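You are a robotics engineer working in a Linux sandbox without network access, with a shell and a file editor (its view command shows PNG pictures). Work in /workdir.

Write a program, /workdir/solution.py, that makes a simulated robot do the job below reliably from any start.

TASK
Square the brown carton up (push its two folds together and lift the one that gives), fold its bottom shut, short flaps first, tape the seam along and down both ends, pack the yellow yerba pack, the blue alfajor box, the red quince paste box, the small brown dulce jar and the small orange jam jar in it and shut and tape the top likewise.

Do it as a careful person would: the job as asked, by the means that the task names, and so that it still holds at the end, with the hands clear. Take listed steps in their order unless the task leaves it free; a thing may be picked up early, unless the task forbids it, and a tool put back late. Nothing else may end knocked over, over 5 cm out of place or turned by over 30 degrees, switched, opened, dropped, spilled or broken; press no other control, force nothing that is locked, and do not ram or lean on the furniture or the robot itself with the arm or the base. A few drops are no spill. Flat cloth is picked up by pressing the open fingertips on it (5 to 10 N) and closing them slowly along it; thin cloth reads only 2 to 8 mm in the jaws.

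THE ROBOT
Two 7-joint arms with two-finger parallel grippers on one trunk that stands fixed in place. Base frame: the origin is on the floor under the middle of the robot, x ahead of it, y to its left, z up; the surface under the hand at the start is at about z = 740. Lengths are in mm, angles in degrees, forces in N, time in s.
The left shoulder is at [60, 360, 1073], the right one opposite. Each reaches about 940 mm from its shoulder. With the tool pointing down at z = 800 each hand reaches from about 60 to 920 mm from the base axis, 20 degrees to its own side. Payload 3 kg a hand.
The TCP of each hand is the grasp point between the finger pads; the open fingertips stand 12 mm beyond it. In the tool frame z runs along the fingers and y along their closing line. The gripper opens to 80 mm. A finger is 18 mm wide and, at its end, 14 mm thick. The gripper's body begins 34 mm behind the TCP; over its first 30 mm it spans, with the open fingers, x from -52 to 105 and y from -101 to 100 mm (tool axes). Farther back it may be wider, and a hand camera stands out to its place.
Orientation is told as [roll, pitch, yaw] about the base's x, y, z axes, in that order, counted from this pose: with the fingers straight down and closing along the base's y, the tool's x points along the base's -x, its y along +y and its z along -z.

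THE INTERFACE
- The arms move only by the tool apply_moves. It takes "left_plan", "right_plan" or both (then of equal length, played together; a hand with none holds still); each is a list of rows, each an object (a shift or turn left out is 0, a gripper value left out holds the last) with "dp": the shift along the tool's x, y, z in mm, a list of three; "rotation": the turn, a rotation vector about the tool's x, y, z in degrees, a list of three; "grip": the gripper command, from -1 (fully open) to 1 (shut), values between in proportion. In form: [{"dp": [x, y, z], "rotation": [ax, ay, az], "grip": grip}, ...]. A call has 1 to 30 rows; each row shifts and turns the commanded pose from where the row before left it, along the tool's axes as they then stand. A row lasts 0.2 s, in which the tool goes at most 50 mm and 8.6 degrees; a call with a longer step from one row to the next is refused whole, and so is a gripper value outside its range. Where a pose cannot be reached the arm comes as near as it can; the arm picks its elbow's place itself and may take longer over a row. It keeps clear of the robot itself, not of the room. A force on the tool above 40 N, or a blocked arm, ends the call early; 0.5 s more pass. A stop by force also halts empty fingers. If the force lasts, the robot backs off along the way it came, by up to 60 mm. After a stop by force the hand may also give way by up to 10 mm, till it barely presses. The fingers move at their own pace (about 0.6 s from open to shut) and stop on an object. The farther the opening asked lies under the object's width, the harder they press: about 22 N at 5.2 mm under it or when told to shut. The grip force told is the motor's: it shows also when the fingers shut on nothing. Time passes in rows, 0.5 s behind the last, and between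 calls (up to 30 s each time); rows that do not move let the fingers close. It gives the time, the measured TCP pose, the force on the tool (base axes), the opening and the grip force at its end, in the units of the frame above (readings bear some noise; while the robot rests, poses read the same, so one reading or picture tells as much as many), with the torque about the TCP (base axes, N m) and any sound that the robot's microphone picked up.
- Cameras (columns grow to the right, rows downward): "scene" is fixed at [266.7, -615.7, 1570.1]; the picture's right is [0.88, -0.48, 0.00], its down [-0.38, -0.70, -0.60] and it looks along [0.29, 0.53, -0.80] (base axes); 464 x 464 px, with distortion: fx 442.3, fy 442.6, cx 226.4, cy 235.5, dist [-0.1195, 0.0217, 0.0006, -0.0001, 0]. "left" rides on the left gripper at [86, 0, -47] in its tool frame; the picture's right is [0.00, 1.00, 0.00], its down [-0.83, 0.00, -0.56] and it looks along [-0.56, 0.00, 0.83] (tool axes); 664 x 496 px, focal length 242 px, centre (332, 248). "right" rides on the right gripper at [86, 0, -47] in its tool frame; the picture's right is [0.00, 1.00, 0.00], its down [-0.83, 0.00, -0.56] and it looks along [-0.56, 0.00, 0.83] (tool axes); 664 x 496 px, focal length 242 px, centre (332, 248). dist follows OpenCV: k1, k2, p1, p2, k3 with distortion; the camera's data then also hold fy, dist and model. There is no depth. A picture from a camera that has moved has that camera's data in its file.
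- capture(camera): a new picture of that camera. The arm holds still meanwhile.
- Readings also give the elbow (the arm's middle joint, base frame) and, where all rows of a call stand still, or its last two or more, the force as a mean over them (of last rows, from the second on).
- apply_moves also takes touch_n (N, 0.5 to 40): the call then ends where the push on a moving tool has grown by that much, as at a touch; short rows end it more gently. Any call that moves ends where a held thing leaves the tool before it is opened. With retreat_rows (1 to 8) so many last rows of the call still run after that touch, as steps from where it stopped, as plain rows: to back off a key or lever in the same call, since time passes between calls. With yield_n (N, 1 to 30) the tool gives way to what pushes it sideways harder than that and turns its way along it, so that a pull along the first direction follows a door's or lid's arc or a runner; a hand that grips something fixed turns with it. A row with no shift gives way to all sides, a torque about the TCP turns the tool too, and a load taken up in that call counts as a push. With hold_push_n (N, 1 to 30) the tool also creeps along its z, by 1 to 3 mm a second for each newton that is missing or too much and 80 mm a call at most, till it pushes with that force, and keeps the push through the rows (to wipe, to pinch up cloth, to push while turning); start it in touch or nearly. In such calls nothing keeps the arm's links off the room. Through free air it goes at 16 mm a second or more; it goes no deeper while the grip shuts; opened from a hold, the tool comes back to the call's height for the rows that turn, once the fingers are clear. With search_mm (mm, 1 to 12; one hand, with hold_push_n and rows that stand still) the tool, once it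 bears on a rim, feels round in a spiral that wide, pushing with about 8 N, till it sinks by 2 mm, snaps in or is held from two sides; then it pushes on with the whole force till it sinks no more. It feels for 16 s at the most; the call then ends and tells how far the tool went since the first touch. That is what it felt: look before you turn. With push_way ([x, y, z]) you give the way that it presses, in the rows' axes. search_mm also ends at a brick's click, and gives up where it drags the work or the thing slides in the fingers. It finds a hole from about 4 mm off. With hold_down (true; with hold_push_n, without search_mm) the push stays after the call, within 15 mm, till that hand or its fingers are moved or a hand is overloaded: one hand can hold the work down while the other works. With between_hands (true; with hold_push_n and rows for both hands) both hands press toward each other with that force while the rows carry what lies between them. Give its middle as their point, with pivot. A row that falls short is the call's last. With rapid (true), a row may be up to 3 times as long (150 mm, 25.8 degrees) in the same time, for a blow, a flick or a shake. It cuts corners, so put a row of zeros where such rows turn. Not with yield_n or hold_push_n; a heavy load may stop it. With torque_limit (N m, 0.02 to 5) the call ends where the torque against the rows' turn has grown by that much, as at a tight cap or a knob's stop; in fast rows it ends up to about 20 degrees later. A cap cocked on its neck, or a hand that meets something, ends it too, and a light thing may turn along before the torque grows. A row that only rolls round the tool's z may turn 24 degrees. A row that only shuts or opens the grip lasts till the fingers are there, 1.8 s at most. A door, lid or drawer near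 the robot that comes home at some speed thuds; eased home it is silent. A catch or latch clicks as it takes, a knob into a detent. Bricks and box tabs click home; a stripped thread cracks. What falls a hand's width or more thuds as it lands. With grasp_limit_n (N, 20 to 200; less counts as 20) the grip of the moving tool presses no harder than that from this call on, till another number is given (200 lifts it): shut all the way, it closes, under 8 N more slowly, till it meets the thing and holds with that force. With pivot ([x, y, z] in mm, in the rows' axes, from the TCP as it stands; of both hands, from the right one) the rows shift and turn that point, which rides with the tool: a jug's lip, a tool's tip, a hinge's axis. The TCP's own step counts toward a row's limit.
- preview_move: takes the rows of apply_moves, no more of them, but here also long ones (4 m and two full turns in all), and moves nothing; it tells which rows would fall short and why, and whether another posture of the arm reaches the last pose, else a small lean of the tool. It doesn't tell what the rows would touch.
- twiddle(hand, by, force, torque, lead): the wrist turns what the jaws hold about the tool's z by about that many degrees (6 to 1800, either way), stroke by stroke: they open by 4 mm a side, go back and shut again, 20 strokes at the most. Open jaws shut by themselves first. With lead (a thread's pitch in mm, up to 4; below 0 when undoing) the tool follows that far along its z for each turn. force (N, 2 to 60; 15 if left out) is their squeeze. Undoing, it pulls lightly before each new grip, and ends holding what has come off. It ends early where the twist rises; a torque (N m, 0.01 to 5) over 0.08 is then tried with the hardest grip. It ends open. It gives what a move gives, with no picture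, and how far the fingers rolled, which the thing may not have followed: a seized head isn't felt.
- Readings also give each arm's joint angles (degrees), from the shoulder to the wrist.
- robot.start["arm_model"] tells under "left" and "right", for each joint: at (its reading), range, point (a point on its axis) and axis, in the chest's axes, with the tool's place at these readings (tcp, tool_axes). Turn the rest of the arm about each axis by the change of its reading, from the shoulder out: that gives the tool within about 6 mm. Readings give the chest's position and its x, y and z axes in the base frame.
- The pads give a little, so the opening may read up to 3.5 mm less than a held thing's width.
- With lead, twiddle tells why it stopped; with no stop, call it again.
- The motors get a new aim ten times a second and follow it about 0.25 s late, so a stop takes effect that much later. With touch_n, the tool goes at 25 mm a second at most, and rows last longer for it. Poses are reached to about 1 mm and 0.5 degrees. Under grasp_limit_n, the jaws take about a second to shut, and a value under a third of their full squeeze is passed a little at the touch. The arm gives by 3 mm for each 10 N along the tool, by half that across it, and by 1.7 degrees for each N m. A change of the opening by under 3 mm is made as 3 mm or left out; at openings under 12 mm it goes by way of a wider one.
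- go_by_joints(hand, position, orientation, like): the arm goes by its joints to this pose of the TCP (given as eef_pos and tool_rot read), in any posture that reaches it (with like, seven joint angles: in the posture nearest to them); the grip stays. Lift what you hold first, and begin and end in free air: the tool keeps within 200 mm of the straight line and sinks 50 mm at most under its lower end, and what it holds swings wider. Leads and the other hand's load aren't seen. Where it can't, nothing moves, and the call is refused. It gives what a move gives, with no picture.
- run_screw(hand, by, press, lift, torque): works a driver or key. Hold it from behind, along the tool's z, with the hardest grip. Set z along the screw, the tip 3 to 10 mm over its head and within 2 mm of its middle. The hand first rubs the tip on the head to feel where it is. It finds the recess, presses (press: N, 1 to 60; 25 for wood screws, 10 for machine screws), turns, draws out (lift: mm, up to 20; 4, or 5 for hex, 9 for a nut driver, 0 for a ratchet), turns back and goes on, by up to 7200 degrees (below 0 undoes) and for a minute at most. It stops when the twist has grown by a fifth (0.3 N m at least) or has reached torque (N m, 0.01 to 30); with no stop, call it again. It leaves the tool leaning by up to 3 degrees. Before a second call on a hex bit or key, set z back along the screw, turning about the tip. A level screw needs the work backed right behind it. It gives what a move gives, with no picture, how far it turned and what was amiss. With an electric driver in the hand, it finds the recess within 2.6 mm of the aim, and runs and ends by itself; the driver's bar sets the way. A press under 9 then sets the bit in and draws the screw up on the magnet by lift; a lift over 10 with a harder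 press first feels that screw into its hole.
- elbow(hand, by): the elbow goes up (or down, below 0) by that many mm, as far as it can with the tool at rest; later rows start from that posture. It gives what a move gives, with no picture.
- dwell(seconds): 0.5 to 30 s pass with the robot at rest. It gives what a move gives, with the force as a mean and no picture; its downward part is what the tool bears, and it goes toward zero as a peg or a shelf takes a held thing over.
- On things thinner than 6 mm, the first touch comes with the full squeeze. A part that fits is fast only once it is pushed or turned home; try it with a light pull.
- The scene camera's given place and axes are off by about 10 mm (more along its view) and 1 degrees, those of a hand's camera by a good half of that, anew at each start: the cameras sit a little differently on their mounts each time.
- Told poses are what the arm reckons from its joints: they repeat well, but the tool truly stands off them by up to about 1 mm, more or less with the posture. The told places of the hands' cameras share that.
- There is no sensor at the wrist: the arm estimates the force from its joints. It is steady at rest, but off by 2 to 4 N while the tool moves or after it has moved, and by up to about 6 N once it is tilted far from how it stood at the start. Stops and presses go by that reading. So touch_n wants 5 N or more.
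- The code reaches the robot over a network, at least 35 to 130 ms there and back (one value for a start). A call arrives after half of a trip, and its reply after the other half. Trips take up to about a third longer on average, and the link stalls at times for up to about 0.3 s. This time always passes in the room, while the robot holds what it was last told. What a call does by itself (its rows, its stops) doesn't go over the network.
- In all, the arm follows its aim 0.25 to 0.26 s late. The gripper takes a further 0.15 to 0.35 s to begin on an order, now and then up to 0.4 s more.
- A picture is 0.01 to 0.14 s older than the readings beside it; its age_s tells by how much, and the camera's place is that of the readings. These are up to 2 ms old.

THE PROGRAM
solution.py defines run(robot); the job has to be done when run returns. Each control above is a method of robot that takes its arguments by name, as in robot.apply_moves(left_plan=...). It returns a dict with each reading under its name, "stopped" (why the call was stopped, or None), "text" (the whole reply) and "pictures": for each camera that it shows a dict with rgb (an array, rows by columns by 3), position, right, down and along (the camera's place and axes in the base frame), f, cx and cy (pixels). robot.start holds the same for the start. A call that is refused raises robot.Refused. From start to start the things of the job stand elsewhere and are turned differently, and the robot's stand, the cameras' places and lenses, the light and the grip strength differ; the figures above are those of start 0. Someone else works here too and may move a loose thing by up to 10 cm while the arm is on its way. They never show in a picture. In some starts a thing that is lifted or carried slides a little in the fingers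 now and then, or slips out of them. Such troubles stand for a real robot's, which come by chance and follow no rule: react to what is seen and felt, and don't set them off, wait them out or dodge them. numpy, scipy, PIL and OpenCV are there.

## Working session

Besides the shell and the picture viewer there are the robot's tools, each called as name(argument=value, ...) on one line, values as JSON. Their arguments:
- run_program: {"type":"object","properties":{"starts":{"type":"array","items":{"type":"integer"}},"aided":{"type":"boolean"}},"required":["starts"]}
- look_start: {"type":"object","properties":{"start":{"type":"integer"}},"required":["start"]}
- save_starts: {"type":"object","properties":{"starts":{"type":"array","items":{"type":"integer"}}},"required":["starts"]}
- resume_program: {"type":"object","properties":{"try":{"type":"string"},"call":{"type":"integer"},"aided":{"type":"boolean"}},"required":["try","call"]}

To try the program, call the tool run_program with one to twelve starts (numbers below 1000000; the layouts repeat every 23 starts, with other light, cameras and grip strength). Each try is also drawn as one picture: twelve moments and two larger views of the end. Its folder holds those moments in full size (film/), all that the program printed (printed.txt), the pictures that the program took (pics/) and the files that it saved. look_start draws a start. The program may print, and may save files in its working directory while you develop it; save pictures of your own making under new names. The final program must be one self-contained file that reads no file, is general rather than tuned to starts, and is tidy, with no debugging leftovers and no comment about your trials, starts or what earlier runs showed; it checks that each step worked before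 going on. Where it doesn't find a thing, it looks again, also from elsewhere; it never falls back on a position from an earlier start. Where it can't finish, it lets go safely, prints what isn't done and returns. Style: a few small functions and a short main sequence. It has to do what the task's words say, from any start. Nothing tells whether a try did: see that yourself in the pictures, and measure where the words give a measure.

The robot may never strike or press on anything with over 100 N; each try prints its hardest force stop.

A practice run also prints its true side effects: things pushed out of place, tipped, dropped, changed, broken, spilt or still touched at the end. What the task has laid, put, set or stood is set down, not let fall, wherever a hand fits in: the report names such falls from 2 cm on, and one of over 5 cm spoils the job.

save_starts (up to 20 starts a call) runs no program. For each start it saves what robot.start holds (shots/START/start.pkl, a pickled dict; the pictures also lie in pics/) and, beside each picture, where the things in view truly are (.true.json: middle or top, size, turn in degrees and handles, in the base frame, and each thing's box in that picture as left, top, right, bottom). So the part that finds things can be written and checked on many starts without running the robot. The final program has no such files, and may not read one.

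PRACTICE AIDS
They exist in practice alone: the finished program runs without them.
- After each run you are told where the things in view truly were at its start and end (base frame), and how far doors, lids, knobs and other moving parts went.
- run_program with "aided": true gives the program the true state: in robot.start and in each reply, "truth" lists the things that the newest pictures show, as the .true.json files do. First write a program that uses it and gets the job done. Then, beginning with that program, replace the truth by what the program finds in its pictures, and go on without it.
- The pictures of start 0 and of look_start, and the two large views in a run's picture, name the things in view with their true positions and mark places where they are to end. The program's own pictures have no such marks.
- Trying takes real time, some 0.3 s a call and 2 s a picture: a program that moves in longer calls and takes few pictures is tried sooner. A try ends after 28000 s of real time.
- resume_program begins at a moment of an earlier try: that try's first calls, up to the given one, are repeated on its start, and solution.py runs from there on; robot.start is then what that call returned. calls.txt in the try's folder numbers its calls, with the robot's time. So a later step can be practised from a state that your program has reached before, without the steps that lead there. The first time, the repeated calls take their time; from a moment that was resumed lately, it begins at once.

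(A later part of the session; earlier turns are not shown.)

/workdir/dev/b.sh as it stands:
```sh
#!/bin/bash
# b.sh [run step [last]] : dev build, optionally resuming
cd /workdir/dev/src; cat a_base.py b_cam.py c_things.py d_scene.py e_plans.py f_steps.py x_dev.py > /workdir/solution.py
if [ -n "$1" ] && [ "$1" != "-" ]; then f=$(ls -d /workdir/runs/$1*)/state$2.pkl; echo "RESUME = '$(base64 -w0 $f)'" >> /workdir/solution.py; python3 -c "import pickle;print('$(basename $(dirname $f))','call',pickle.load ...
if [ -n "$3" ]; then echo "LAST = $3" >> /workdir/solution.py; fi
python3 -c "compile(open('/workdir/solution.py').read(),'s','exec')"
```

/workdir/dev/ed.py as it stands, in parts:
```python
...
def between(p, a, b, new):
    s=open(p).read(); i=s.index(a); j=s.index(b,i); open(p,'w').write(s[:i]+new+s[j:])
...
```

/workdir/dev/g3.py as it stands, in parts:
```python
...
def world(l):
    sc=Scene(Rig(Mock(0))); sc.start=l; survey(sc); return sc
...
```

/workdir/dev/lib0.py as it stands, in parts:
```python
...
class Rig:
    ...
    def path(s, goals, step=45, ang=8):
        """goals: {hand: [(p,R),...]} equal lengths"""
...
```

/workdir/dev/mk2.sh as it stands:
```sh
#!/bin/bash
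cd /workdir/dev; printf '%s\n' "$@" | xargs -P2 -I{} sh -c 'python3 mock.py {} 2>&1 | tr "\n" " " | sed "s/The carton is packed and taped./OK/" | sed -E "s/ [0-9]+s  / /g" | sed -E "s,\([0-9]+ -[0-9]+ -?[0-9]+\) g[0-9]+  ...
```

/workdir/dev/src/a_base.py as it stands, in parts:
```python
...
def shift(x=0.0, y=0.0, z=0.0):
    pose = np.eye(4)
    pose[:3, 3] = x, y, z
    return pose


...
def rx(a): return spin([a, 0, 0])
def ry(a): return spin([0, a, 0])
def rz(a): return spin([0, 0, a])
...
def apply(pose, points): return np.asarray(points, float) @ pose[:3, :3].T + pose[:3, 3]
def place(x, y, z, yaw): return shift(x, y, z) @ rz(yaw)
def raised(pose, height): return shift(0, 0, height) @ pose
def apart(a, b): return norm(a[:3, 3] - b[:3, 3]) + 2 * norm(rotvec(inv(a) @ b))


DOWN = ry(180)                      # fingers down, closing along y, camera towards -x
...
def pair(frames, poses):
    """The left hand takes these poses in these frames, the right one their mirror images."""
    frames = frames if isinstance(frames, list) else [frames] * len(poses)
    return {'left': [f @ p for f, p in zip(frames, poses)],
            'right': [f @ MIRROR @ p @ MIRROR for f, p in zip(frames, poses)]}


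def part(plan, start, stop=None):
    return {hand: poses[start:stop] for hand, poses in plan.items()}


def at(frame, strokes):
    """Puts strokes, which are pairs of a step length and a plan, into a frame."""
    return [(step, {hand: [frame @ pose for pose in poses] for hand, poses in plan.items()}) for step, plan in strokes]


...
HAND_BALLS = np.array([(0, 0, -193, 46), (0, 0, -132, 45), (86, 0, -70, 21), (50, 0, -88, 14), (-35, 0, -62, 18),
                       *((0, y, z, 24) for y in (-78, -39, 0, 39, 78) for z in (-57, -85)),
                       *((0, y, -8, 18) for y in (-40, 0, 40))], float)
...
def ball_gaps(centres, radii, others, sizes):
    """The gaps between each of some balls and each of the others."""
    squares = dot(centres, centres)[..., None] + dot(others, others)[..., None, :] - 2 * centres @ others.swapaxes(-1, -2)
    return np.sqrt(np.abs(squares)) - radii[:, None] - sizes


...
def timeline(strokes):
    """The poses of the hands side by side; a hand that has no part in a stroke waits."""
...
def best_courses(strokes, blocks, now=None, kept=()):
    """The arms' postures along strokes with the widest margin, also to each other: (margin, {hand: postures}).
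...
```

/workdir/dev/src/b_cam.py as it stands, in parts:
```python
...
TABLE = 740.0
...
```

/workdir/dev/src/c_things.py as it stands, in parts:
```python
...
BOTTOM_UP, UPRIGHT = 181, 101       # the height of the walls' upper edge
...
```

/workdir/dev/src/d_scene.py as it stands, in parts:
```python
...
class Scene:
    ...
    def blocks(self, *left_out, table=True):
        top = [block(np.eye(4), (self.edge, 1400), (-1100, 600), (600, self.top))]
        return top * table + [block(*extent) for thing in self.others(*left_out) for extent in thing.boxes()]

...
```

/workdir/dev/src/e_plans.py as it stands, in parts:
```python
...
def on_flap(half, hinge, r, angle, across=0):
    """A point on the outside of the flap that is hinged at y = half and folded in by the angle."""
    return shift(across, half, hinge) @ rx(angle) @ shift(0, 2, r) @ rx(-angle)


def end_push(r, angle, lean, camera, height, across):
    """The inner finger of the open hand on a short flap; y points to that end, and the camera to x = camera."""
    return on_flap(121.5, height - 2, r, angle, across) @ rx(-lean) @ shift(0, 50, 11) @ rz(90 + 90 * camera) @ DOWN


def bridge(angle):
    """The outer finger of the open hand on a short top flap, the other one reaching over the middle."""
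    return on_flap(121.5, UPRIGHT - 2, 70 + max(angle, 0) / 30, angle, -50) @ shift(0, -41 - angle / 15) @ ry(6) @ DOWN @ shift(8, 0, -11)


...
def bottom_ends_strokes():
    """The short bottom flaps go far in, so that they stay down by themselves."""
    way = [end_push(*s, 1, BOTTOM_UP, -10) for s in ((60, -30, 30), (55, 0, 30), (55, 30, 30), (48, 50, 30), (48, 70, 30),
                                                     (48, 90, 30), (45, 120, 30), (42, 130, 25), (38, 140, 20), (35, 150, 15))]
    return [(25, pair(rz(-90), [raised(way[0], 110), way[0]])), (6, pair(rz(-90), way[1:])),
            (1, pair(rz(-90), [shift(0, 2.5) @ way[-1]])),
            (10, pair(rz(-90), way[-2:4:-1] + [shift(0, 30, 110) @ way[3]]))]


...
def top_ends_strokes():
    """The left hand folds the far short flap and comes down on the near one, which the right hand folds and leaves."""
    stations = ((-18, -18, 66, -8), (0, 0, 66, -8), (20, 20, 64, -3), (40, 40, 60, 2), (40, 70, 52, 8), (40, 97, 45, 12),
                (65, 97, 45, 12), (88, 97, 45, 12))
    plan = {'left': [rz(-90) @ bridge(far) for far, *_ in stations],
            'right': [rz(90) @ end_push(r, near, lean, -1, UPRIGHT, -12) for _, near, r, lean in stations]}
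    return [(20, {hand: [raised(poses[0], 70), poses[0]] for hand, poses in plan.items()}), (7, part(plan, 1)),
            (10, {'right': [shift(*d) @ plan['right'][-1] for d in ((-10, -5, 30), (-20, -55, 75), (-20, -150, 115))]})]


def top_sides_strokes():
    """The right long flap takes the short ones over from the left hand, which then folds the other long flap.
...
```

```bash
cd /workdir/dev; cat > g15.py <<'EOF'
from g3 import *
sides=top_sides_strokes()
def ends(leans,roll=0,up=70):
    stations = ((-18, -18, 66), (0, 0, 66), (20, 20, 64), (40, 40, 60), (40, 70, 52), (40, 97, 45),(65, 97, 45), (88, 97, 45))
    leans=list(leans)+[leans[-1]]*2
    plan = {'left': [rz(-90) @ bridge(far) for far, *_ in stations],
            'right': [rz(90) @ end_push(r, near, lean, -1, UPRIGHT, -12)@shift(0,0,11)@ry(roll)@shift(0,0,-11) for (_, near, r),lean in zip(stations,leans)]}
    return [(20, {hand: [raised(poses[0], up), poses[0]] for hand, poses in plan.items()}), (7, part(plan, 1)),
            (10, {'right': [shift(*d) @ plan['right'][-1] for d in ((-10, -5, 30), (-20, -55, 75), (-20, -150, 115))]})]
W={17:world(17),0:world(0),1:world(1),3:world(3)}
for leans in ((-8,-8,-3,2,8,12),(-18,-18,-12,-5,4,12),(-22,-22,-16,-8,2,10),(-20,-20,-16,-10,-3,4)):
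  for roll in (0,10,-10):
    out=[]
    for l,site in ((17,(448,-146,47)),(17,(466,-141,50)),(17,(466,-129,49)),(17,(450,-110,55)),(17,(460,-160,38)),(0,(545,-122,36)),(3,(559,-229,27)),(1,(601,-176,21))):
        S=place(*site[:2],TABLE,site[2]); st=at(S,ends(leans,roll)+sides[2:5:2]); out.append(round(best_courses(st,W[l].blocks(W[l].carton))[0]))
    T=timeline(ends(leans,roll)); hh=min(ball_gaps(apply(a,HAND_BALLS[:,:3]),HAND_BALLS[:,3],apply(b,HAND_BALLS[:,:3]),HAND_BALLS[:,3]).min() for a,b in zip(T['left'],T['right']))
    print(leans,roll,out,round(hh))
EOF
python3 g15.py
```

```text
(-8, -8, -3, 2, 8, 12) 0 [3, -2, -7, -4, 3, 19, 16, 15] 13
(-8, -8, -3, 2, 8, 12) 10 [-23, -47, -4, -22, -24, 18, 15, 13] -4
(-8, -8, -3, 2, 8, 12) -10 [1, 8, 8, 9, 6, 20, 18, 15] 28
(-18, -18, -12, -5, 4, 12) 0 [5, -5, 8, -3, 3, 19, 17, 14] 13
(-18, -18, -12, -5, 4, 12) 10 [-4, -5, -4, 1, -10, 19, 15, 2] -4
(-18, -18, -12, -5, 4, 12) -10 [1, 8, 8, 9, -1, 20, 18, 15] 28
(-22, -22, -16, -8, 2, 10) 0 [-2, -2, -2, -5, 4, 19, 17, 12] 13
(-22, -22, -16, -8, 2, 10) 10 [-4, 1, 4, 4, -5, 19, 14, -9] -3
(-22, -22, -16, -8, 2, 10) -10 [3, 10, 10, 14, 6, 19, 19, 15] 28
(-20, -20, -16, -10, -3, 4) 0 [4, 9, 9, 10, 4, 20, 19, 13] 14
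(-20, -20, -16, -10, -3, 4) 10 [4, 7, 8, 7, 4, 20, 14, -10] -1
(-20, -20, -16, -10, -3, 4) -10 [8, 16, 16, 16, 5, 20, 19, 15] 26
```

```bash
cd /workdir/dev; python3 - <<'EOF'
import sys; sys.path.insert(0,'/workdir/dev'); from ed import *
sub(E,'''def end_push(r, angle, lean, camera, height, across):
    """The inner finger of the open hand on a short flap; y points to that end, and the camera to x = camera."""
    return on_flap(121.5, height - 2, r, angle, across) @ rx(-lean) @ shift(0, 50, 11) @ rz(90 + 90 * camera) @ DOWN
''','''def end_push(r, angle, lean, height, across, yaw, pitch):
    """The inner finger of the open hand on the short flap at the end to which y points."""
    tip = on_flap(121.5, height - 2, r, angle, across) @ rx(-lean)
    return tip @ shift(0, 50) @ rz(yaw) @ ry(pitch) @ DOWN @ shift(0, 0, -11)
''')
between(E,"    way = [end_push(*s, 1, BOTTOM_UP, -10)","    return [(25, pair(rz(-90)","""    stations = ((60, -30, 30), (55, 0, 30), (55, 30, 30), (48, 50, 30), (48, 70, 30), (48, 90, 30), (45, 120, 30),
                (42, 130, 25), (38, 140, 20), (35, 150, 15))
    way = [end_push(*station, BOTTOM_UP, -10, 180, 0) for station in stations]
""")
between(E,"    stations = ((-18, -18, 66, -8)","    plan = {'left': [rz(-90) @ bridge","""    stations = ((-18, -18, 66, -20), (0, 0, 66, -20), (20, 20, 64, -16), (40, 40, 60, -10), (40, 70, 52, -3),
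                (40, 97, 45, 4), (65, 97, 45, 4), (88, 97, 45, 4))
""")
sub(E,"end_push(r, near, lean, -1, UPRIGHT, -12)","end_push(r, near, lean, UPRIGHT, -5, 0, -10)")
EOF
cat > g16.py <<'EOF'
from g3 import *
sides=top_sides_strokes()
old=on_flap(121.5, UPRIGHT - 2, 45, 97, -5) @ rx(-4) @ shift(0, 50, 11) @ rz(0) @ DOWN@shift(0,0,11)@ry(-10)@shift(0,0,-11)
print(apart(old,end_push(45,97,4,UPRIGHT,-5,0,-10)), apart(on_flap(121.5, BOTTOM_UP - 2, 45, 97, -10) @ rx(-4) @ shift(0, 50, 11) @ rz(180) @ DOWN,end_push(45,97,4,BOTTOM_UP,-10,180,0)))
W={17:world(17),0:world(0),1:world(1),3:world(3)};out=[]
for l,site in ((17,(448,-146,47)),(17,(466,-141,50)),(17,(466,-129,49)),(17,(450,-110,55)),(17,(460,-160,38)),(0,(545,-122,36)),(3,(559,-229,27)),(1,(601,-176,21))):
    S=place(*site[:2],TABLE,site[2]); st=at(S,top_ends_strokes()+sides[2:5:2]); out.append(round(best_courses(st,W[l].blocks(W[l].carton))[0]))
T=timeline(top_ends_strokes()); hh=min(ball_gaps(apply(a,HAND_BALLS[:,:3]),HAND_BALLS[:,3],apply(b,HAND_BALLS[:,:3]),HAND_BALLS[:,3]).min() for a,b in zip(T['left'],T['right']))
print(out,hh); print([apply(p,[105,0,-40]).round() for p in top_ends_strokes()[1][1]['right']])
EOF
python3 g16.py; export OMP_NUM_THREADS=1; timeout 400 ./mk2.sh 17 9 0 3
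```

```text
2.9498974314117586e-15 2.882663967141784e-14
[7, 15, 15, 16, 4, 19, 19, 15] 21.54021585509399
[array([-160., -117.,  212.]), array([-141., -117.,  204.]), array([-128., -117.,  186.]), array([-122., -117.,  153.]), array([-129., -117.,  124.]), array([-129., -117.,  124.]), array([-129., -117.,  124.])]
9 202      (463 -173 16) g34 m[18] 2s cage2:16/84  (457 -127 49) g15 m[20,26,13,32,26] 3s J11 J12 J13 J14 J15OK {} 18s 
17 200  (441 -176 -18) g22 m[8,11] (441 -176 -18) g22 m[8,11]   1s J6 J6  (446 -221 18) g20 m[9] 3s cage2:16/76  (458 -130 50) g23 m[22,27,14,32,26] 2s J15 J17 J17OK {} 18s 
0 298      (523 -136 16) g32 m[20] 1s cage2:20/87  (534 -159 35) g44 m[19,22,20,32,27] 3s J11 J12 J13 J14 J15OK {'6:lim': 7} 20s 
3 400      (595 -255 -8) g8 m[4] 1s cage3:19/140  (548 -241 28) g31 m[18,29,19,32,21] 4sOK {} 22s 
```

```bash
cd /workdir/dev; ./b.sh
```

```text
(no output)
```

run_program(starts=[7,24,40,23,32,38,42,43,59,58,48,26], aided=true)

```text
start 7: the program ran to its end; ended at 1252 s after 764 calls; force stops 0; side effects: none; picture: runs/082_start7/film.png
truly, at the start (base frame, mm): brown carton middle [621.0, -280.0, 742.0], turned -86.0 degrees; yellow yerba pack middle [667.0, 82.0, 775.0], turned -128.0 degrees; brown carton inside top [577.0, -284.0, 823.0], turned -86.0 degrees; blue alfajor box middle [739.0, 25.0, 771.0], turned -128.0 degrees; red quince paste box middle [561.0, 166.0, 767.0], turned -128.0 degrees; small brown dulce jar middle [640.0, 169.0, 779.0], turned -128.0 degrees; small orange jam jar middle [576.0, 88.0, 779.0], turned -128.0 degrees; brown carton back bottom flap middle [542.0, -447.0, 751.0], turned to 0.0 degrees (shut 90.0, open 0.0); brown carton front bottom flap middle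 [530.0, -287.0, 742.0], turned to 0.0 degrees (shut 90.0, open 0.0); brown carton back wall middle [633.0, -440.0, 751.0], turned to 178.0 degrees (shut 90.0, open 0.0); brown carton left bottom flap middle [531.0, -247.0, 748.0], turned to 0.0 degrees (shut 90.0, open 0.0); brown carton left wall middle [618.0, -240.0, 748.0], turned to 2.0 degrees (shut 90.0, open 0.0); brown carton back top flap middle [725.0, -433.0, 751.0], turned to 0.0 degrees (shut 90.0, open 0.0); brown carton front top flap middle [712.0, -273.0, 742.0], turned to 0.0 degrees (shut 90.0, open 0.0); brown carton left top flap middle [705.0, -234.0, 748.0], turned to 0.0 degrees (shut 90.0, open 0.0); red tape gun middle [670.0, -659.0, 769.0], turned 22.0 degrees
truly, at the end (base frame, mm): brown carton middle [531.0, -122.0, 792.0], turned 27.0 degrees; yellow yerba pack middle [491.0, -226.0, 778.0], turned -56.0 degrees; brown carton inside top [569.0, -195.0, 749.0], turned 27.0 degrees; blue alfajor box middle [652.0, -168.0, 774.0], turned -73.0 degrees; red quince paste box middle [530.0, -189.0, 769.0], turned -61.0 degrees; small brown dulce jar middle [640.0, 176.0, 779.0], turned -123.0 degrees; small orange jam jar middle [576.0, 88.0, 779.0], turned -128.0 degrees; green parts tray middle [656.0, 90.0, 746.0], turned -128.0 degrees; brown carton left top flap middle [462.0, -248.0, 881.0], turned to -0.0 degrees (shut 90.0, open 0.0); brown carton back top flap middle [620.0, -282.0, 880.0], turned to -29.8 degrees (shut 90.0, open 0.0); brown carton front top flap middle [521.0, -102.0, 878.0], turned to -31.4 degrees (shut 90.0, open 0.0); brown carton left wall middle [463.0, -249.0, 793.0], turned to 87.7 degrees (shut 90.0, open 0.0); brown carton right top flap middle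 [680.0, -136.0, 881.0], turned to -1.4 degrees (shut 90.0, open 0.0); brown carton back wall middle [611.0, -265.0, 794.0], turned to 92.3 degrees (shut 90.0, open 0.0); brown carton right wall middle [679.0, -138.0, 793.0], turned to 87.7 degrees (shut 90.0, open 0.0); brown carton left bottom flap middle [498.0, -230.0, 746.0], turned to 89.7 degrees (shut 90.0, open 0.0)
truly, parts that move: brown carton back bottom flap turns from 90 (shut) to 0 (open) degrees: 0 at the start, 0 to 89.4 on the way, 89.4 at the end; brown carton front bottom flap turns from 90 (shut) to 0 (open) degrees: 0 at the start, -0.2 to 89.5 on the way, 89.4 at the end; brown carton back wall turns from 90 (shut) to 0 (open) degrees: 178 at the start, 45.9 to 178 on the way, 92.3 at the end; brown carton left bottom flap turns from 90 (shut) to 0 (open) degrees: 0 at the start, 0 to 164 on the way, 89.7 at the end; brown carton left wall turns from 90 (shut) to 0 (open) degrees: 2 at the start, 2 to 134.1 on the way, 87.7 at the end; brown carton back top flap turns from 90 (shut) to 0 (open) degrees: 0 at the start, -64.5 to 1.1 on the way, -29.8 at the end; brown carton front top flap turns from 90 (shut) to 0 (open) degrees: 0 at the start, -67.5 to 1.6 on the way, -31.4 at the end; brown carton left top flap turns from 90 (shut) to 0 (open) degrees: 0 at the start, 0 to 0 on the way, -0 at the end
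Trying to pack the dulce jar: stopped in row 22 (left hand): the force on the tool changed by as much as was asked; the commanded pose now lies on the row's line, as far along as the tool got.
Trying to pack the dulce jar: stopped in row 23 (left hand): the force on the tool changed by as much as was asked; the commanded pose now lies on the row's line, as far along as the tool got.
Trying to pack the dulce jar: stopped in row 23 (left hand): the force on the tool changed by as much as was asked; the commanded pose now lies on the row's line, as far along as the tool got.
Trying to pack the dulce jar: stopped in row 23 (left hand): the force on the tool changed by as much as was asked; the commanded pose now lies on the row's line, as far along as the tool got.
Trying to pack the dulce jar: stopped in row 23 (left hand): the force on the tool changed by as much as was asked; the commanded pose now lies on the row's line, as far along as the tool got.
Trying to pack the dulce jar: stopped in row 23 (left hand): the force on the tool changed by as much as was asked; the commanded pose now lies on the row's line, as far along as the tool got.
failed at pack the dulce jar 761 Trouble('gave up')

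start 24: the program ran to its end; ended at 1075 s after 642 calls; force stops 0; side effects: none; picture: runs/082_start24/film.png
truly, at the start (base frame, mm): brown carton middle [747.0, -172.0, 742.0], turned -112.0 degrees; yellow yerba pack middle [738.0, 192.0, 775.0], turned 65.0 degrees; brown carton inside top [706.0, -156.0, 823.0], turned -112.0 degrees; blue alfajor box middle [654.0, 231.0, 771.0], turned 65.0 degrees; red quince paste box middle [860.0, 136.0, 767.0], turned 65.0 degrees; small brown dulce jar middle [784.0, 114.0, 779.0], turned 65.0 degrees; small orange jam jar middle [828.0, 208.0, 779.0], turned 65.0 degrees; green parts tray middle [749.0, 187.0, 746.0], turned 65.0 degrees; brown carton back bottom flap middle [603.0, -287.0, 751.0], turned to 0.0 degrees (shut 90.0, open 0.0); brown carton back wall middle [688.0, -321.0, 751.0], turned to 178.0 degrees (shut 90.0, open 0.0); brown carton front bottom flap middle [663.0, -138.0, 742.0], turned to 0.0 degrees (shut 90.0, open 0.0); brown carton left bottom flap middle [681.0, -103.0, 748.0], turned to 0.0 degrees (shut 90.0, open 0.0); brown carton back top flap middle [773.0, -355.0, 751.0], turned to 0.0 degrees (shut 90.0, open 0.0); brown carton left wall middle [762.0, -135.0, 748.0], turned to 2.0 degrees (shut 90.0, open 0.0)
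truly, at the end (base frame, mm): brown carton middle [570.0, -99.0, 792.0], turned 23.0 degrees; brown carton right top flap middle [680.0, -143.0, 839.0], turned to 89.9 degrees (shut 90.0, open 0.0); brown carton left top flap middle [529.0, -203.0, 839.0], turned to 89.9 degrees (shut 90.0, open 0.0); brown carton front top flap middle [586.0, -136.0, 843.0], turned to 90.2 degrees (shut 90.0, open 0.0); brown carton back top flap middle [623.0, -210.0, 843.0], turned to 90.2 degrees (shut 90.0, open 0.0); brown carton right wall middle [717.0, -126.0, 792.0], turned to 87.6 degrees (shut 90.0, open 0.0); brown carton left wall middle [492.0, -220.0, 792.0], turned to 87.6 degrees (shut 90.0, open 0.0); brown carton back wall middle [639.0, -247.0, 792.0], turned to 92.4 degrees (shut 90.0, open 0.0); green parts tray middle [750.0, 187.0, 746.0], turned 65.0 degrees; red tape gun middle [690.0, -587.0, 769.0], turned 11.0 degrees
truly, parts that move: brown carton back bottom flap turns from 90 (shut) to 0 (open) degrees: 0 at the start, 0 to 90.3 on the way, 90 at the end; brown carton back wall turns from 90 (shut) to 0 (open) degrees: 178 at the start, 46.1 to 178 on the way, 92.4 at the end; brown carton front bottom flap turns from 90 (shut) to 0 (open) degrees: 0 at the start, -0.2 to 90.3 on the way, 90 at the end; brown carton left bottom flap turns from 90 (shut) to 0 (open) degrees: 0 at the start, 0 to 164.6 on the way, 89.7 at the end; brown carton back top flap turns from 90 (shut) to 0 (open) degrees: 0 at the start, -65.9 to 90.2 on the way, 90.2 at the end; brown carton left wall turns from 90 (shut) to 0 (open) degrees: 2 at the start, 2 to 133.9 on the way, 87.6 at the end; brown carton right wall turns from 90 (shut) to 0 (open) degrees: 2 at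 the start, 2 to 90.1 on the way, 87.6 at the end; brown carton right bottom flap turns from 90 (shut) to 0 (open) degrees: -0 at the start, -0 to 164.9 on the way, 89.7 at the end
all done 642 1648

start 40: the program ran to its end; ended at 1142 s after 673 calls; force stops 0; side effects: none; picture: runs/082_start40/film.png
truly, at the start (base frame, mm): brown carton middle [474.0, -175.0, 742.0], turned -94.0 degrees; yellow yerba pack middle [486.0, 148.0, 775.0], turned 109.0 degrees; brown carton inside top [429.0, -172.0, 823.0], turned -94.0 degrees; blue alfajor box middle [399.0, 118.0, 771.0], turned 109.0 degrees; red quince paste box middle [614.0, 192.0, 767.0], turned 109.0 degrees; small brown dulce jar middle [574.0, 123.0, 779.0], turned 109.0 degrees; small orange jam jar middle [540.0, 222.0, 779.0], turned 109.0 degrees; brown carton back top flap middle [555.0, -340.0, 751.0], turned to 0.0 degrees (shut 90.0, open 0.0); carton leaflet middle [724.0, -236.0, 873.0], turned -89.0 degrees; brown carton right top flap middle [548.0, -380.0, 745.0], turned to -0.0 degrees (shut 90.0, open 0.0); brown carton back wall middle [464.0, -335.0, 751.0], turned to 178.0 degrees (shut 90.0, open 0.0); brown carton right wall middle [461.0, -375.0, 745.0], turned to 2.0 degrees (shut 90.0, open 0.0); brown carton front top flap middle [565.0, -181.0, 742.0], turned to 0.0 degrees (shut 90.0, open 0.0); brown carton back bottom flap middle [372.0, -329.0, 751.0], turned to 0.0 degrees (shut 90.0, open 0.0); green parts tray middle [499.0, 152.0, 746.0], turned 109.0 degrees; brown carton left top flap middle [564.0, -141.0, 748.0], turned to 0.0 degrees (shut 90.0, open 0.0)
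truly, at the end (base frame, mm): brown carton middle [402.0, -75.0, 792.0], turned 49.0 degrees; brown carton left top flap middle [412.0, -186.0, 839.0], turned to 90.0 degrees (shut 90.0, open 0.0); brown carton right top flap middle [520.0, -65.0, 839.0], turned to 90.0 degrees (shut 90.0, open 0.0); brown carton left wall middle [386.0, -218.0, 792.0], turned to 87.6 degrees (shut 90.0, open 0.0); brown carton right wall middle [546.0, -34.0, 792.0], turned to 87.6 degrees (shut 90.0, open 0.0); brown carton back top flap middle [499.0, -150.0, 843.0], turned to 90.2 degrees (shut 90.0, open 0.0); brown carton front top flap middle [433.0, -101.0, 843.0], turned to 90.3 degrees (shut 90.0, open 0.0); green parts tray middle [499.0, 152.0, 746.0], turned 109.0 degrees; brown carton back wall middle [530.0, -177.0, 792.0], turned to 92.4 degrees (shut 90.0, open 0.0); red tape gun middle [399.0, -551.0, 769.0], turned -16.0 degrees; carton leaflet middle [724.0, -236.0, 873.0], turned -89.0 degrees
truly, parts that move: brown carton back top flap turns from 90 (shut) to 0 (open) degrees: 0 at the start, -66.5 to 90.2 on the way, 90.2 at the end; brown carton right top flap turns from 90 (shut) to 0 (open) degrees: -0 at the start, -1.2 to 90 on the way, 90 at the end; brown carton back wall turns from 90 (shut) to 0 (open) degrees: 178 at the start, 45.8 to 178 on the way, 92.4 at the end; brown carton right wall turns from 90 (shut) to 0 (open) degrees: 2 at the start, 2 to 134.2 on the way, 87.6 at the end; brown carton front top flap turns from 90 (shut) to 0 (open) degrees: 0 at the start, -65.5 to 90.3 on the way, 90.3 at the end; brown carton back bottom flap turns from 90 (shut) to 0 (open) degrees: 0 at the start, 0 to 90.3 on the way, 90 at the end; brown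 carton left top flap turns from 90 (shut) to 0 (open) degrees: 0 at the start, -1.1 to 98.7 on the way, 90 at the end; brown carton right bottom flap turns from 90 (shut) to 0 (open) degrees: -0 at the start, -0 to 165.6 on the way, 89.7 at the end
all done 673 1552

start 23: the program ran to its end; ended at 1029 s after 608 calls; force stops 0; side effects: none; picture: runs/082_start23/film.png
truly, at the start (base frame, mm): brown carton middle [521.0, -183.0, 742.0], turned -124.0 degrees; yellow yerba pack middle [627.0, 173.0, 775.0], turned 76.0 degrees; brown carton inside top [484.0, -158.0, 823.0], turned -124.0 degrees; blue alfajor box middle [538.0, 196.0, 771.0], turned 76.0 degrees; red quince paste box middle [758.0, 140.0, 767.0], turned 76.0 degrees; small brown dulce jar middle [687.0, 104.0, 779.0], turned 76.0 degrees; small orange jam jar middle [712.0, 205.0, 779.0], turned 76.0 degrees; green parts tray middle [640.0, 170.0, 746.0], turned 76.0 degrees; brown carton back wall middle [432.0, -316.0, 751.0], turned to 178.0 degrees (shut 90.0, open 0.0); brown carton back bottom flap middle [356.0, -265.0, 751.0], turned to 0.0 degrees (shut 90.0, open 0.0); brown carton left wall middle [543.0, -149.0, 748.0], turned to 2.0 degrees (shut 90.0, open 0.0); brown carton back top flap middle [508.0, -366.0, 751.0], turned to 0.0 degrees (shut 90.0, open 0.0); brown carton front bottom flap middle [445.0, -132.0, 742.0], turned to 0.0 degrees (shut 90.0, open 0.0); brown carton left bottom flap middle [471.0, -101.0, 748.0], turned to 0.0 degrees (shut 90.0, open 0.0); brown carton right wall middle [410.0, -349.0, 745.0], turned to 2.0 degrees (shut 90.0, open 0.0); brown carton front top flap middle [597.0, -233.0, 742.0], turned to 0.0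 degrees (shut 90.0, open 0.0)
truly, at the end (base frame, mm): brown carton middle [486.0, -92.0, 792.0], turned 35.0 degrees; brown carton right top flap middle [603.0, -113.0, 839.0], turned to 89.8 degrees (shut 90.0, open 0.0); brown carton left top flap middle [468.0, -203.0, 839.0], turned to 89.8 degrees (shut 90.0, open 0.0); brown carton front top flap middle [509.0, -126.0, 843.0], turned to 90.1 degrees (shut 90.0, open 0.0); brown carton back top flap middle [561.0, -190.0, 843.0], turned to 90.0 degrees (shut 90.0, open 0.0); brown carton left wall middle [435.0, -227.0, 792.0], turned to 87.6 degrees (shut 90.0, open 0.0); brown carton right wall middle [635.0, -88.0, 792.0], turned to 87.6 degrees (shut 90.0, open 0.0); brown carton back wall middle [585.0, -223.0, 792.0], turned to 92.4 degrees (shut 90.0, open 0.0); green parts tray middle [640.0, 170.0, 746.0], turned 76.0 degrees; red tape gun middle [509.0, -539.0, 769.0], turned -12.0 degrees; carton leaflet middle [813.0, -251.0, 873.0], turned -93.0 degrees
truly, parts that move: brown carton back wall turns from 90 (shut) to 0 (open) degrees: 178 at the start, 45.7 to 178 on the way, 92.4 at the end; brown carton back bottom flap turns from 90 (shut) to 0 (open) degrees: 0 at the start, 0 to 90.2 on the way, 90 at the end; brown carton left wall turns from 90 (shut) to 0 (open) degrees: 2 at the start, 2 to 134.3 on the way, 87.6 at the end; brown carton back top flap turns from 90 (shut) to 0 (open) degrees: 0 at the start, -66.3 to 90 on the way, 90 at the end; brown carton front bottom flap turns from 90 (shut) to 0 (open) degrees: 0 at the start, -0.2 to 90.3 on the way, 90 at the end; brown carton left bottom flap turns from 90 (shut) to 0 (open) degrees: 0 at the start, 0 to 165.2 on the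 way, 89.7 at the end; brown carton right wall turns from 90 (shut) to 0 (open) degrees: 2 at the start, 2 to 134.3 on the way, 87.6 at the end; brown carton front top flap turns from 90 (shut) to 0 (open) degrees: 0 at the start, -64.6 to 90.1 on the way, 90.1 at the end
all done 608 1423

start 32: the program ran to its end; ended at 1081 s after 650 calls; force stops 1, the hardest at 40 N; side effects: none; picture: runs/082_start32/film.png
truly, at the start (base frame, mm): brown carton middle [413.0, -165.0, 742.0], turned -79.0 degrees; yellow yerba pack middle [558.0, 169.0, 775.0], turned 101.0 degrees; brown carton inside top [370.0, -174.0, 823.0], turned -79.0 degrees; blue alfajor box middle [468.0, 151.0, 771.0], turned 101.0 degrees; red quince paste box middle [690.0, 196.0, 767.0], turned 101.0 degrees; small brown dulce jar middle [642.0, 133.0, 779.0], turned 101.0 degrees; small orange jam jar middle [621.0, 235.0, 779.0], turned 101.0 degrees; carton leaflet middle [721.0, -226.0, 873.0], turned -84.0 degrees; brown carton back top flap middle [532.0, -306.0, 751.0], turned to 0.0 degrees (shut 90.0, open 0.0); brown carton back wall middle [443.0, -323.0, 751.0], turned to 178.0 degrees (shut 90.0, open 0.0); green parts tray middle [571.0, 172.0, 746.0], turned 101.0 degrees; brown carton front top flap middle [503.0, -149.0, 742.0], turned to 0.0 degrees (shut 90.0, open 0.0); brown carton left top flap middle [492.0, -110.0, 748.0], turned to 0.0 degrees (shut 90.0, open 0.0); brown carton back bottom flap middle [353.0, -339.0, 751.0], turned to 0.0 degrees (shut 90.0, open 0.0); brown carton left wall middle [406.0, -126.0, 748.0], turned to 2.0 degrees (shut 90.0, open 0.0); red tape gun middle [423.0, -575.0, 769.0], turned 16.0 degrees
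truly, at the end (base frame, mm): brown carton middle [396.0, -83.0, 792.0], turned 48.0 degrees; brown carton left top flap middle [404.0, -194.0, 839.0], turned to 90.0 degrees (shut 90.0, open 0.0); brown carton right top flap middle [514.0, -75.0, 839.0], turned to 90.0 degrees (shut 90.0, open 0.0); brown carton left wall middle [378.0, -226.0, 792.0], turned to 87.6 degrees (shut 90.0, open 0.0); brown carton right wall middle [540.0, -44.0, 792.0], turned to 87.6 degrees (shut 90.0, open 0.0); brown carton back top flap middle [492.0, -160.0, 843.0], turned to 90.2 degrees (shut 90.0, open 0.0); brown carton front top flap middle [426.0, -110.0, 843.0], turned to 90.3 degrees (shut 90.0, open 0.0); green parts tray middle [571.0, 172.0, 746.0], turned 101.0 degrees; brown carton back wall middle [522.0, -187.0, 792.0], turned to 92.4 degrees (shut 90.0, open 0.0); red tape gun middle [428.0, -575.0, 769.0], turned 16.0 degrees; carton leaflet middle [721.0, -226.0, 873.0], turned -84.0 degrees
truly, parts that move: brown carton back top flap turns from 90 (shut) to 0 (open) degrees: 0 at the start, -66 to 90.2 on the way, 90.2 at the end; brown carton back wall turns from 90 (shut) to 0 (open) degrees: 178 at the start, 46.2 to 178 on the way, 92.4 at the end; brown carton front top flap turns from 90 (shut) to 0 (open) degrees: 0 at the start, -65.6 to 90.3 on the way, 90.3 at the end; brown carton left top flap turns from 90 (shut) to 0 (open) degrees: 0 at the start, 0 to 98.7 on the way, 90 at the end; brown carton back bottom flap turns from 90 (shut) to 0 (open) degrees: 0 at the start, 0 to 90.3 on the way, 90 at the end; brown carton left wall turns from 90 (shut) to 0 (open) degrees: 2 at the start, 2 to 133.8 on the way, 87.6 at the end; brown carton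 front bottom flap turns from 90 (shut) to 0 (open) degrees: 0 at the start, -0.2 to 90.3 on the way, 90 at the end; brown carton right top flap turns from 90 (shut) to 0 (open) degrees: -0 at the start, -2 to 90 on the way, 90 at the end
Trying to square the carton: stopped in row 2 (right hand): the force on the tool passed its limit at 40 N (the readings are from after the stop); the commanded pose is now the measured one.
all done 650 1474

start 38: the program ran to its end; ended at 1075 s after 659 calls; force stops 0; side effects: none; picture: runs/082_start38/film.png
truly, at the start (base frame, mm): brown carton middle [577.0, -167.0, 742.0], turned -92.0 degrees; yellow yerba pack middle [550.0, 122.0, 775.0], turned 83.0 degrees; brown carton inside top [532.0, -165.0, 823.0], turned -92.0 degrees; blue alfajor box middle [459.0, 133.0, 771.0], turned 83.0 degrees; red quince paste box middle [684.0, 106.0, 767.0], turned 83.0 degrees; small brown dulce jar middle [618.0, 61.0, 779.0], turned 83.0 degrees; small orange jam jar middle [631.0, 165.0, 779.0], turned 83.0 degrees; brown carton back wall middle [572.0, -327.0, 751.0], turned to 178.0 degrees (shut 90.0, open 0.0); brown carton back bottom flap middle [481.0, -324.0, 751.0], turned to 0.0 degrees (shut 90.0, open 0.0); brown carton back top flap middle [663.0, -329.0, 751.0], turned to 0.0 degrees (shut 90.0, open 0.0); green parts tray middle [563.0, 120.0, 746.0], turned 83.0 degrees; brown carton front bottom flap middle [485.0, -164.0, 742.0], turned to 0.0 degrees (shut 90.0, open 0.0); brown carton front top flap middle [668.0, -169.0, 742.0], turned to 0.0 degrees (shut 90.0, open 0.0); brown carton left wall middle [578.0, -127.0, 748.0], turned to 2.0 degrees (shut 90.0, open 0.0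); brown carton left bottom flap middle [490.0, -124.0, 748.0], turned to 0.0 degrees (shut 90.0, open 0.0); brown carton left top flap middle [665.0, -129.0, 748.0], turned to 0.0 degrees (shut 90.0, open 0.0)
truly, at the end (base frame, mm): brown carton middle [505.0, -97.0, 792.0], turned 34.0 degrees; brown carton right top flap middle [622.0, -120.0, 839.0], turned to 89.8 degrees (shut 90.0, open 0.0); brown carton left top flap middle [485.0, -207.0, 839.0], turned to 89.8 degrees (shut 90.0, open 0.0); brown carton front top flap middle [528.0, -131.0, 843.0], turned to 90.1 degrees (shut 90.0, open 0.0); brown carton back top flap middle [579.0, -196.0, 843.0], turned to 90.0 degrees (shut 90.0, open 0.0); brown carton right wall middle [655.0, -96.0, 792.0], turned to 87.6 degrees (shut 90.0, open 0.0); brown carton left wall middle [452.0, -231.0, 792.0], turned to 87.6 degrees (shut 90.0, open 0.0); green parts tray middle [563.0, 120.0, 746.0], turned 83.0 degrees; brown carton back wall middle [601.0, -230.0, 792.0], turned to 92.4 degrees (shut 90.0, open 0.0); red tape gun middle [542.0, -609.0, 769.0], turned -17.0 degrees
truly, parts that move: brown carton back wall turns from 90 (shut) to 0 (open) degrees: 178 at the start, 45.7 to 178 on the way, 92.4 at the end; brown carton back bottom flap turns from 90 (shut) to 0 (open) degrees: 0 at the start, 0 to 90.2 on the way, 90 at the end; brown carton back top flap turns from 90 (shut) to 0 (open) degrees: 0 at the start, -66.3 to 90 on the way, 90 at the end; brown carton front bottom flap turns from 90 (shut) to 0 (open) degrees: 0 at the start, 0 to 90.3 on the way, 90 at the end; brown carton front top flap turns from 90 (shut) to 0 (open) degrees: 0 at the start, -64.8 to 90.1 on the way, 90.1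 at the end; brown carton left wall turns from 90 (shut) to 0 (open) degrees: 2 at the start, 2 to 134.3 on the way, 87.6 at the end; brown carton left bottom flap turns from 90 (shut) to 0 (open) degrees: 0 at the start, 0 to 164.9 on the way, 89.7 at the end; brown carton left top flap turns from 90 (shut) to 0 (open) degrees: 0 at the start, 0 to 99.1 on the way, 89.8 at the end
all done 659 1483

start 42: the program ran to its end; ended at 1023 s after 627 calls; force stops 0; side effects: none; picture: runs/082_start42/film.png
truly, at the start (base frame, mm): brown carton middle [651.0, -203.0, 742.0], turned -90.0 degrees; yellow yerba pack middle [669.0, 169.0, 775.0], turned 14.0 degrees; brown carton inside top [606.0, -203.0, 823.0], turned -90.0 degrees; blue alfajor box middle [647.0, 258.0, 771.0], turned 14.0 degrees; red quince paste box middle [700.0, 37.0, 767.0], turned 14.0 degrees; small brown dulce jar middle [636.0, 84.0, 779.0], turned 14.0 degrees; small orange jam jar middle [737.0, 108.0, 779.0], turned 14.0 degrees; brown carton front bottom flap middle [560.0, -203.0, 742.0], turned to 0.0 degrees (shut 90.0, open 0.0); brown carton left bottom flap middle [563.0, -163.0, 748.0], turned to 0.0 degrees (shut 90.0, open 0.0); brown carton left wall middle [651.0, -162.0, 748.0], turned to 2.0 degrees (shut 90.0, open 0.0); brown carton back bottom flap middle [561.0, -363.0, 751.0], turned to 0.0 degrees (shut 90.0, open 0.0); brown carton back wall middle [652.0, -362.0, 751.0], turned to 178.0 degrees (shut 90.0, open 0.0); brown carton front top flap middle [742.0, -202.0, 742.0], turned to 0.0 degrees (shut 90.0, open 0.0); brown carton left top flap middle [738.0, -162.0, 748.0], turned to 0.0 degrees (shut 90.0, open 0.0); brown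 carton back top flap middle [744.0, -362.0, 751.0], turned to 0.0 degrees (shut 90.0, open 0.0); green parts tray middle [672.0, 156.0, 746.0], turned 14.0 degrees
truly, at the end (base frame, mm): brown carton middle [527.0, -106.0, 792.0], turned 29.0 degrees; brown carton right top flap middle [641.0, -138.0, 839.0], turned to 89.8 degrees (shut 90.0, open 0.0); brown carton left top flap middle [498.0, -214.0, 839.0], turned to 89.8 degrees (shut 90.0, open 0.0); brown carton front top flap middle [547.0, -142.0, 843.0], turned to 90.1 degrees (shut 90.0, open 0.0); brown carton back top flap middle [593.0, -210.0, 843.0], turned to 90.1 degrees (shut 90.0, open 0.0); brown carton right wall middle [676.0, -117.0, 792.0], turned to 87.6 degrees (shut 90.0, open 0.0); brown carton left wall middle [463.0, -236.0, 792.0], turned to 87.6 degrees (shut 90.0, open 0.0); brown carton back wall middle [612.0, -246.0, 792.0], turned to 92.4 degrees (shut 90.0, open 0.0); green parts tray middle [672.0, 156.0, 746.0], turned 13.0 degrees; red tape gun middle [629.0, -587.0, 769.0], turned 0.0 degrees
truly, parts that move: brown carton front bottom flap turns from 90 (shut) to 0 (open) degrees: 0 at the start, 0 to 90.3 on the way, 90 at the end; brown carton left bottom flap turns from 90 (shut) to 0 (open) degrees: 0 at the start, 0 to 164.8 on the way, 89.7 at the end; brown carton left wall turns from 90 (shut) to 0 (open) degrees: 2 at the start, 2 to 134.1 on the way, 87.6 at the end; brown carton back bottom flap turns from 90 (shut) to 0 (open) degrees: 0 at the start, 0 to 90.3 on the way, 90 at the end; brown carton back wall turns from 90 (shut) to 0 (open) degrees: 178 at the start, 45.9 to 178 on the way, 92.4 at the end; brown carton front top flap turns from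 90 (shut) to 0 (open) degrees: 0 at the start, -65 to 90.1 on the way, 90.1 at the end; brown carton left top flap turns from 90 (shut) to 0 (open) degrees: 0 at the start, 0 to 99.8 on the way, 89.8 at the end; brown carton back top flap turns from 90 (shut) to 0 (open) degrees: 0 at the start, -66.5 to 90.1 on the way, 90.1 at the end
all done 627 1464

start 43: the program ran to its end; ended at 1103 s after 652 calls; force stops 0; side effects: none; picture: runs/082_start43/film.png
truly, at the start (base frame, mm): brown carton middle [617.0, -158.0, 742.0], turned -88.0 degrees; yellow yerba pack middle [669.0, 172.0, 775.0], turned 56.0 degrees; brown carton inside top [572.0, -160.0, 823.0], turned -88.0 degrees; blue alfajor box middle [592.0, 224.0, 771.0], turned 56.0 degrees; red quince paste box middle [780.0, 97.0, 767.0], turned 56.0 degrees; small brown dulce jar middle [702.0, 87.0, 779.0], turned 56.0 degrees; small orange jam jar middle [760.0, 173.0, 779.0], turned 56.0 degrees; brown carton back wall middle [623.0, -318.0, 751.0], turned to 178.0 degrees (shut 90.0, open 0.0); brown carton back bottom flap middle [532.0, -322.0, 751.0], turned to 0.0 degrees (shut 90.0, open 0.0); green parts tray middle [679.0, 165.0, 746.0], turned 56.0 degrees; brown carton back top flap middle [715.0, -314.0, 751.0], turned to 0.0 degrees (shut 90.0, open 0.0); brown carton front bottom flap middle [525.0, -162.0, 742.0], turned to 0.0 degrees (shut 90.0, open 0.0); brown carton left wall middle [615.0, -118.0, 748.0], turned to 2.0 degrees (shut 90.0, open 0.0); brown carton left bottom flap middle [527.0, -122.0, 748.0], turned to 0.0 degrees (shut 90.0, open 0.0); brown carton front top flap middle [708.0, -154.0, 742.0], turned to 0.0 degrees (shut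 90.0, open 0.0); brown carton left top flap middle [702.0, -114.0, 748.0], turned to 0.0 degrees (shut 90.0, open 0.0)
truly, at the end (base frame, mm): brown carton middle [490.0, -77.0, 792.0], turned 37.0 degrees; brown carton right top flap middle [607.0, -93.0, 839.0], turned to 90.0 degrees (shut 90.0, open 0.0); brown carton left top flap middle [475.0, -188.0, 839.0], turned to 90.0 degrees (shut 90.0, open 0.0); brown carton front top flap middle [514.0, -109.0, 843.0], turned to 90.3 degrees (shut 90.0, open 0.0); brown carton right wall middle [639.0, -67.0, 792.0], turned to 87.6 degrees (shut 90.0, open 0.0); brown carton left wall middle [444.0, -213.0, 792.0], turned to 87.6 degrees (shut 90.0, open 0.0); brown carton back top flap middle [568.0, -171.0, 843.0], turned to 90.2 degrees (shut 90.0, open 0.0); green parts tray middle [679.0, 165.0, 746.0], turned 56.0 degrees; brown carton back wall middle [593.0, -204.0, 792.0], turned to 92.4 degrees (shut 90.0, open 0.0); red tape gun middle [607.0, -540.0, 769.0], turned 14.0 degrees
truly, parts that move: brown carton back wall turns from 90 (shut) to 0 (open) degrees: 178 at the start, 45.9 to 178 on the way, 92.4 at the end; brown carton back bottom flap turns from 90 (shut) to 0 (open) degrees: 0 at the start, 0 to 90.3 on the way, 90 at the end; brown carton back top flap turns from 90 (shut) to 0 (open) degrees: 0 at the start, -67 to 90.2 on the way, 90.2 at the end; brown carton front bottom flap turns from 90 (shut) to 0 (open) degrees: 0 at the start, -0.2 to 90.3 on the way, 90 at the end; brown carton left wall turns from 90 (shut) to 0 (open) degrees: 2 at the start, 2 to 134.1 on the way, 87.6 at the end; brown carton left bottom flap turns from 90 (shut) to 0 (open) degrees: 0 at the start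, 0 to 165.4 on the way, 89.7 at the end; brown carton front top flap turns from 90 (shut) to 0 (open) degrees: 0 at the start, -65.7 to 90.3 on the way, 90.3 at the end; brown carton left top flap turns from 90 (shut) to 0 (open) degrees: 0 at the start, -0.8 to 99.9 on the way, 90 at the end
Trying to pack the alfajor box: stopped in row 4 (left hand): the held thing left the tool; the commanded pose is now the measured one.
all done 652 1543

start 59: the program ran to its end; ended at 463 s after 344 calls; force stops 0; side effects: none; picture: runs/082_start59/film.png
truly, at the start (base frame, mm): brown carton middle [645.0, -177.0, 742.0], turned -79.0 degrees; yellow yerba pack middle [752.0, 158.0, 775.0], turned -121.0 degrees; brown carton inside top [601.0, -185.0, 823.0], turned -79.0 degrees; blue alfajor box middle [831.0, 111.0, 771.0], turned -121.0 degrees; red quince paste box middle [636.0, 227.0, 767.0], turned -121.0 degrees; small brown dulce jar middle [714.0, 241.0, 779.0], turned -121.0 degrees; small orange jam jar middle [661.0, 152.0, 779.0], turned -121.0 degrees; brown carton back wall middle [675.0, -333.0, 751.0], turned to 178.0 degrees (shut 90.0, open 0.0); brown carton back bottom flap middle [586.0, -351.0, 751.0], turned to 0.0 degrees (shut 90.0, open 0.0); brown carton front bottom flap middle [555.0, -194.0, 742.0], turned to 0.0 degrees (shut 90.0, open 0.0); brown carton left wall middle [637.0, -137.0, 748.0], turned to 2.0 degrees (shut 90.0, open 0.0); brown carton left bottom flap middle [551.0, -154.0, 748.0], turned to 0.0 degrees (shut 90.0, open 0.0); brown carton back top flap middle [765.0, -316.0, 751.0], turned to 0.0 degrees (shut 90.0, open 0.0); brown carton front top flap middle [734.0, -159.0,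 742.0], turned to 0.0 degrees (shut 90.0, open 0.0); brown carton left top flap middle [723.0, -120.0, 748.0], turned to 0.0 degrees (shut 90.0, open 0.0); green parts tray middle [741.0, 165.0, 746.0], turned -121.0 degrees
truly, at the end (base frame, mm): brown carton middle [543.0, -118.0, 871.0], turned -156.0 degrees; yellow yerba pack middle [752.0, 158.0, 775.0], turned -121.0 degrees; brown carton inside top [577.0, -193.0, 916.0], turned -156.0 degrees; blue alfajor box middle [831.0, 111.0, 771.0], turned -121.0 degrees; red quince paste box middle [636.0, 227.0, 767.0], turned -121.0 degrees; small brown dulce jar middle [714.0, 241.0, 779.0], turned -121.0 degrees; brown carton front bottom flap middle [555.0, -144.0, 952.0], turned to 43.0 degrees (shut 90.0, open 0.0); brown carton back bottom flap middle [593.0, -245.0, 952.0], turned to 42.5 degrees (shut 90.0, open 0.0); brown carton left bottom flap middle [647.0, -160.0, 918.0], turned to 90.1 degrees (shut 90.0, open 0.0); brown carton right bottom flap middle [500.0, -229.0, 918.0], turned to 89.6 degrees (shut 90.0, open 0.0); brown carton left wall middle [685.0, -145.0, 871.0], turned to 87.6 degrees (shut 90.0, open 0.0); brown carton right wall middle [463.0, -244.0, 871.0], turned to 87.6 degrees (shut 90.0, open 0.0); brown carton back wall middle [604.0, -270.0, 871.0], turned to 92.4 degrees (shut 90.0, open 0.0); brown carton left top flap middle [685.0, -145.0, 784.0], turned to 0.0 degrees (shut 90.0, open 0.0); brown carton right top flap middle [463.0, -244.0, 784.0], turned to -0.0 degrees (shut 90.0, open 0.0); brown carton front top flap middle [544.0, -120.0, 780.0], turned to 1.7 degrees (shut 90.0, open 0.0)
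truly, parts that move: brown carton back wall turns from 90 (shut) to 0 (open) degrees: 178 at the start, 45.9 to 178 on the way, 92.4 at the end; brown carton back bottom flap turns from 90 (shut) to 0 (open) degrees: 0 at the start, 0 to 86.8 on the way, 42.5 at the end; brown carton front bottom flap turns from 90 (shut) to 0 (open) degrees: 0 at the start, 0 to 87.5 on the way, 43 at the end; brown carton left wall turns from 90 (shut) to 0 (open) degrees: 2 at the start, 2 to 134.1 on the way, 87.6 at the end; brown carton left bottom flap turns from 90 (shut) to 0 (open) degrees: 0 at the start, 0 to 165.2 on the way, 90.1 at the end; brown carton back top flap turns from 90 (shut) to 0 (open) degrees: 0 at the start, -0.4 to 0.9 on the way, 0.2 at the end; brown carton front top flap turns from 90 (shut) to 0 (open) degrees: 0 at the start, 0 to 1.7 on the way, 1.7 at the end; brown carton left top flap turns from 90 (shut) to 0 (open) degrees: 0 at the start, 0 to 0 on the way, 0 at the end
Trying to tape the bottom: stopped in row 16 (right hand): the held thing left the tool; the commanded pose is now the measured one.
Trying to tape the bottom: a place is out of reach.
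Trying to tape the bottom: a place is out of reach.
Trying to tape the bottom: a place is out of reach.
Trying to tape the bottom: a place is out of reach.
Trying to tape the bottom: a place is out of reach.
failed at tape the bottom 341 Trouble('gave up')

start 58: the program ran to its end; ended at 1057 s after 632 calls; force stops 0; side effects: none; picture: runs/082_start58/film.png
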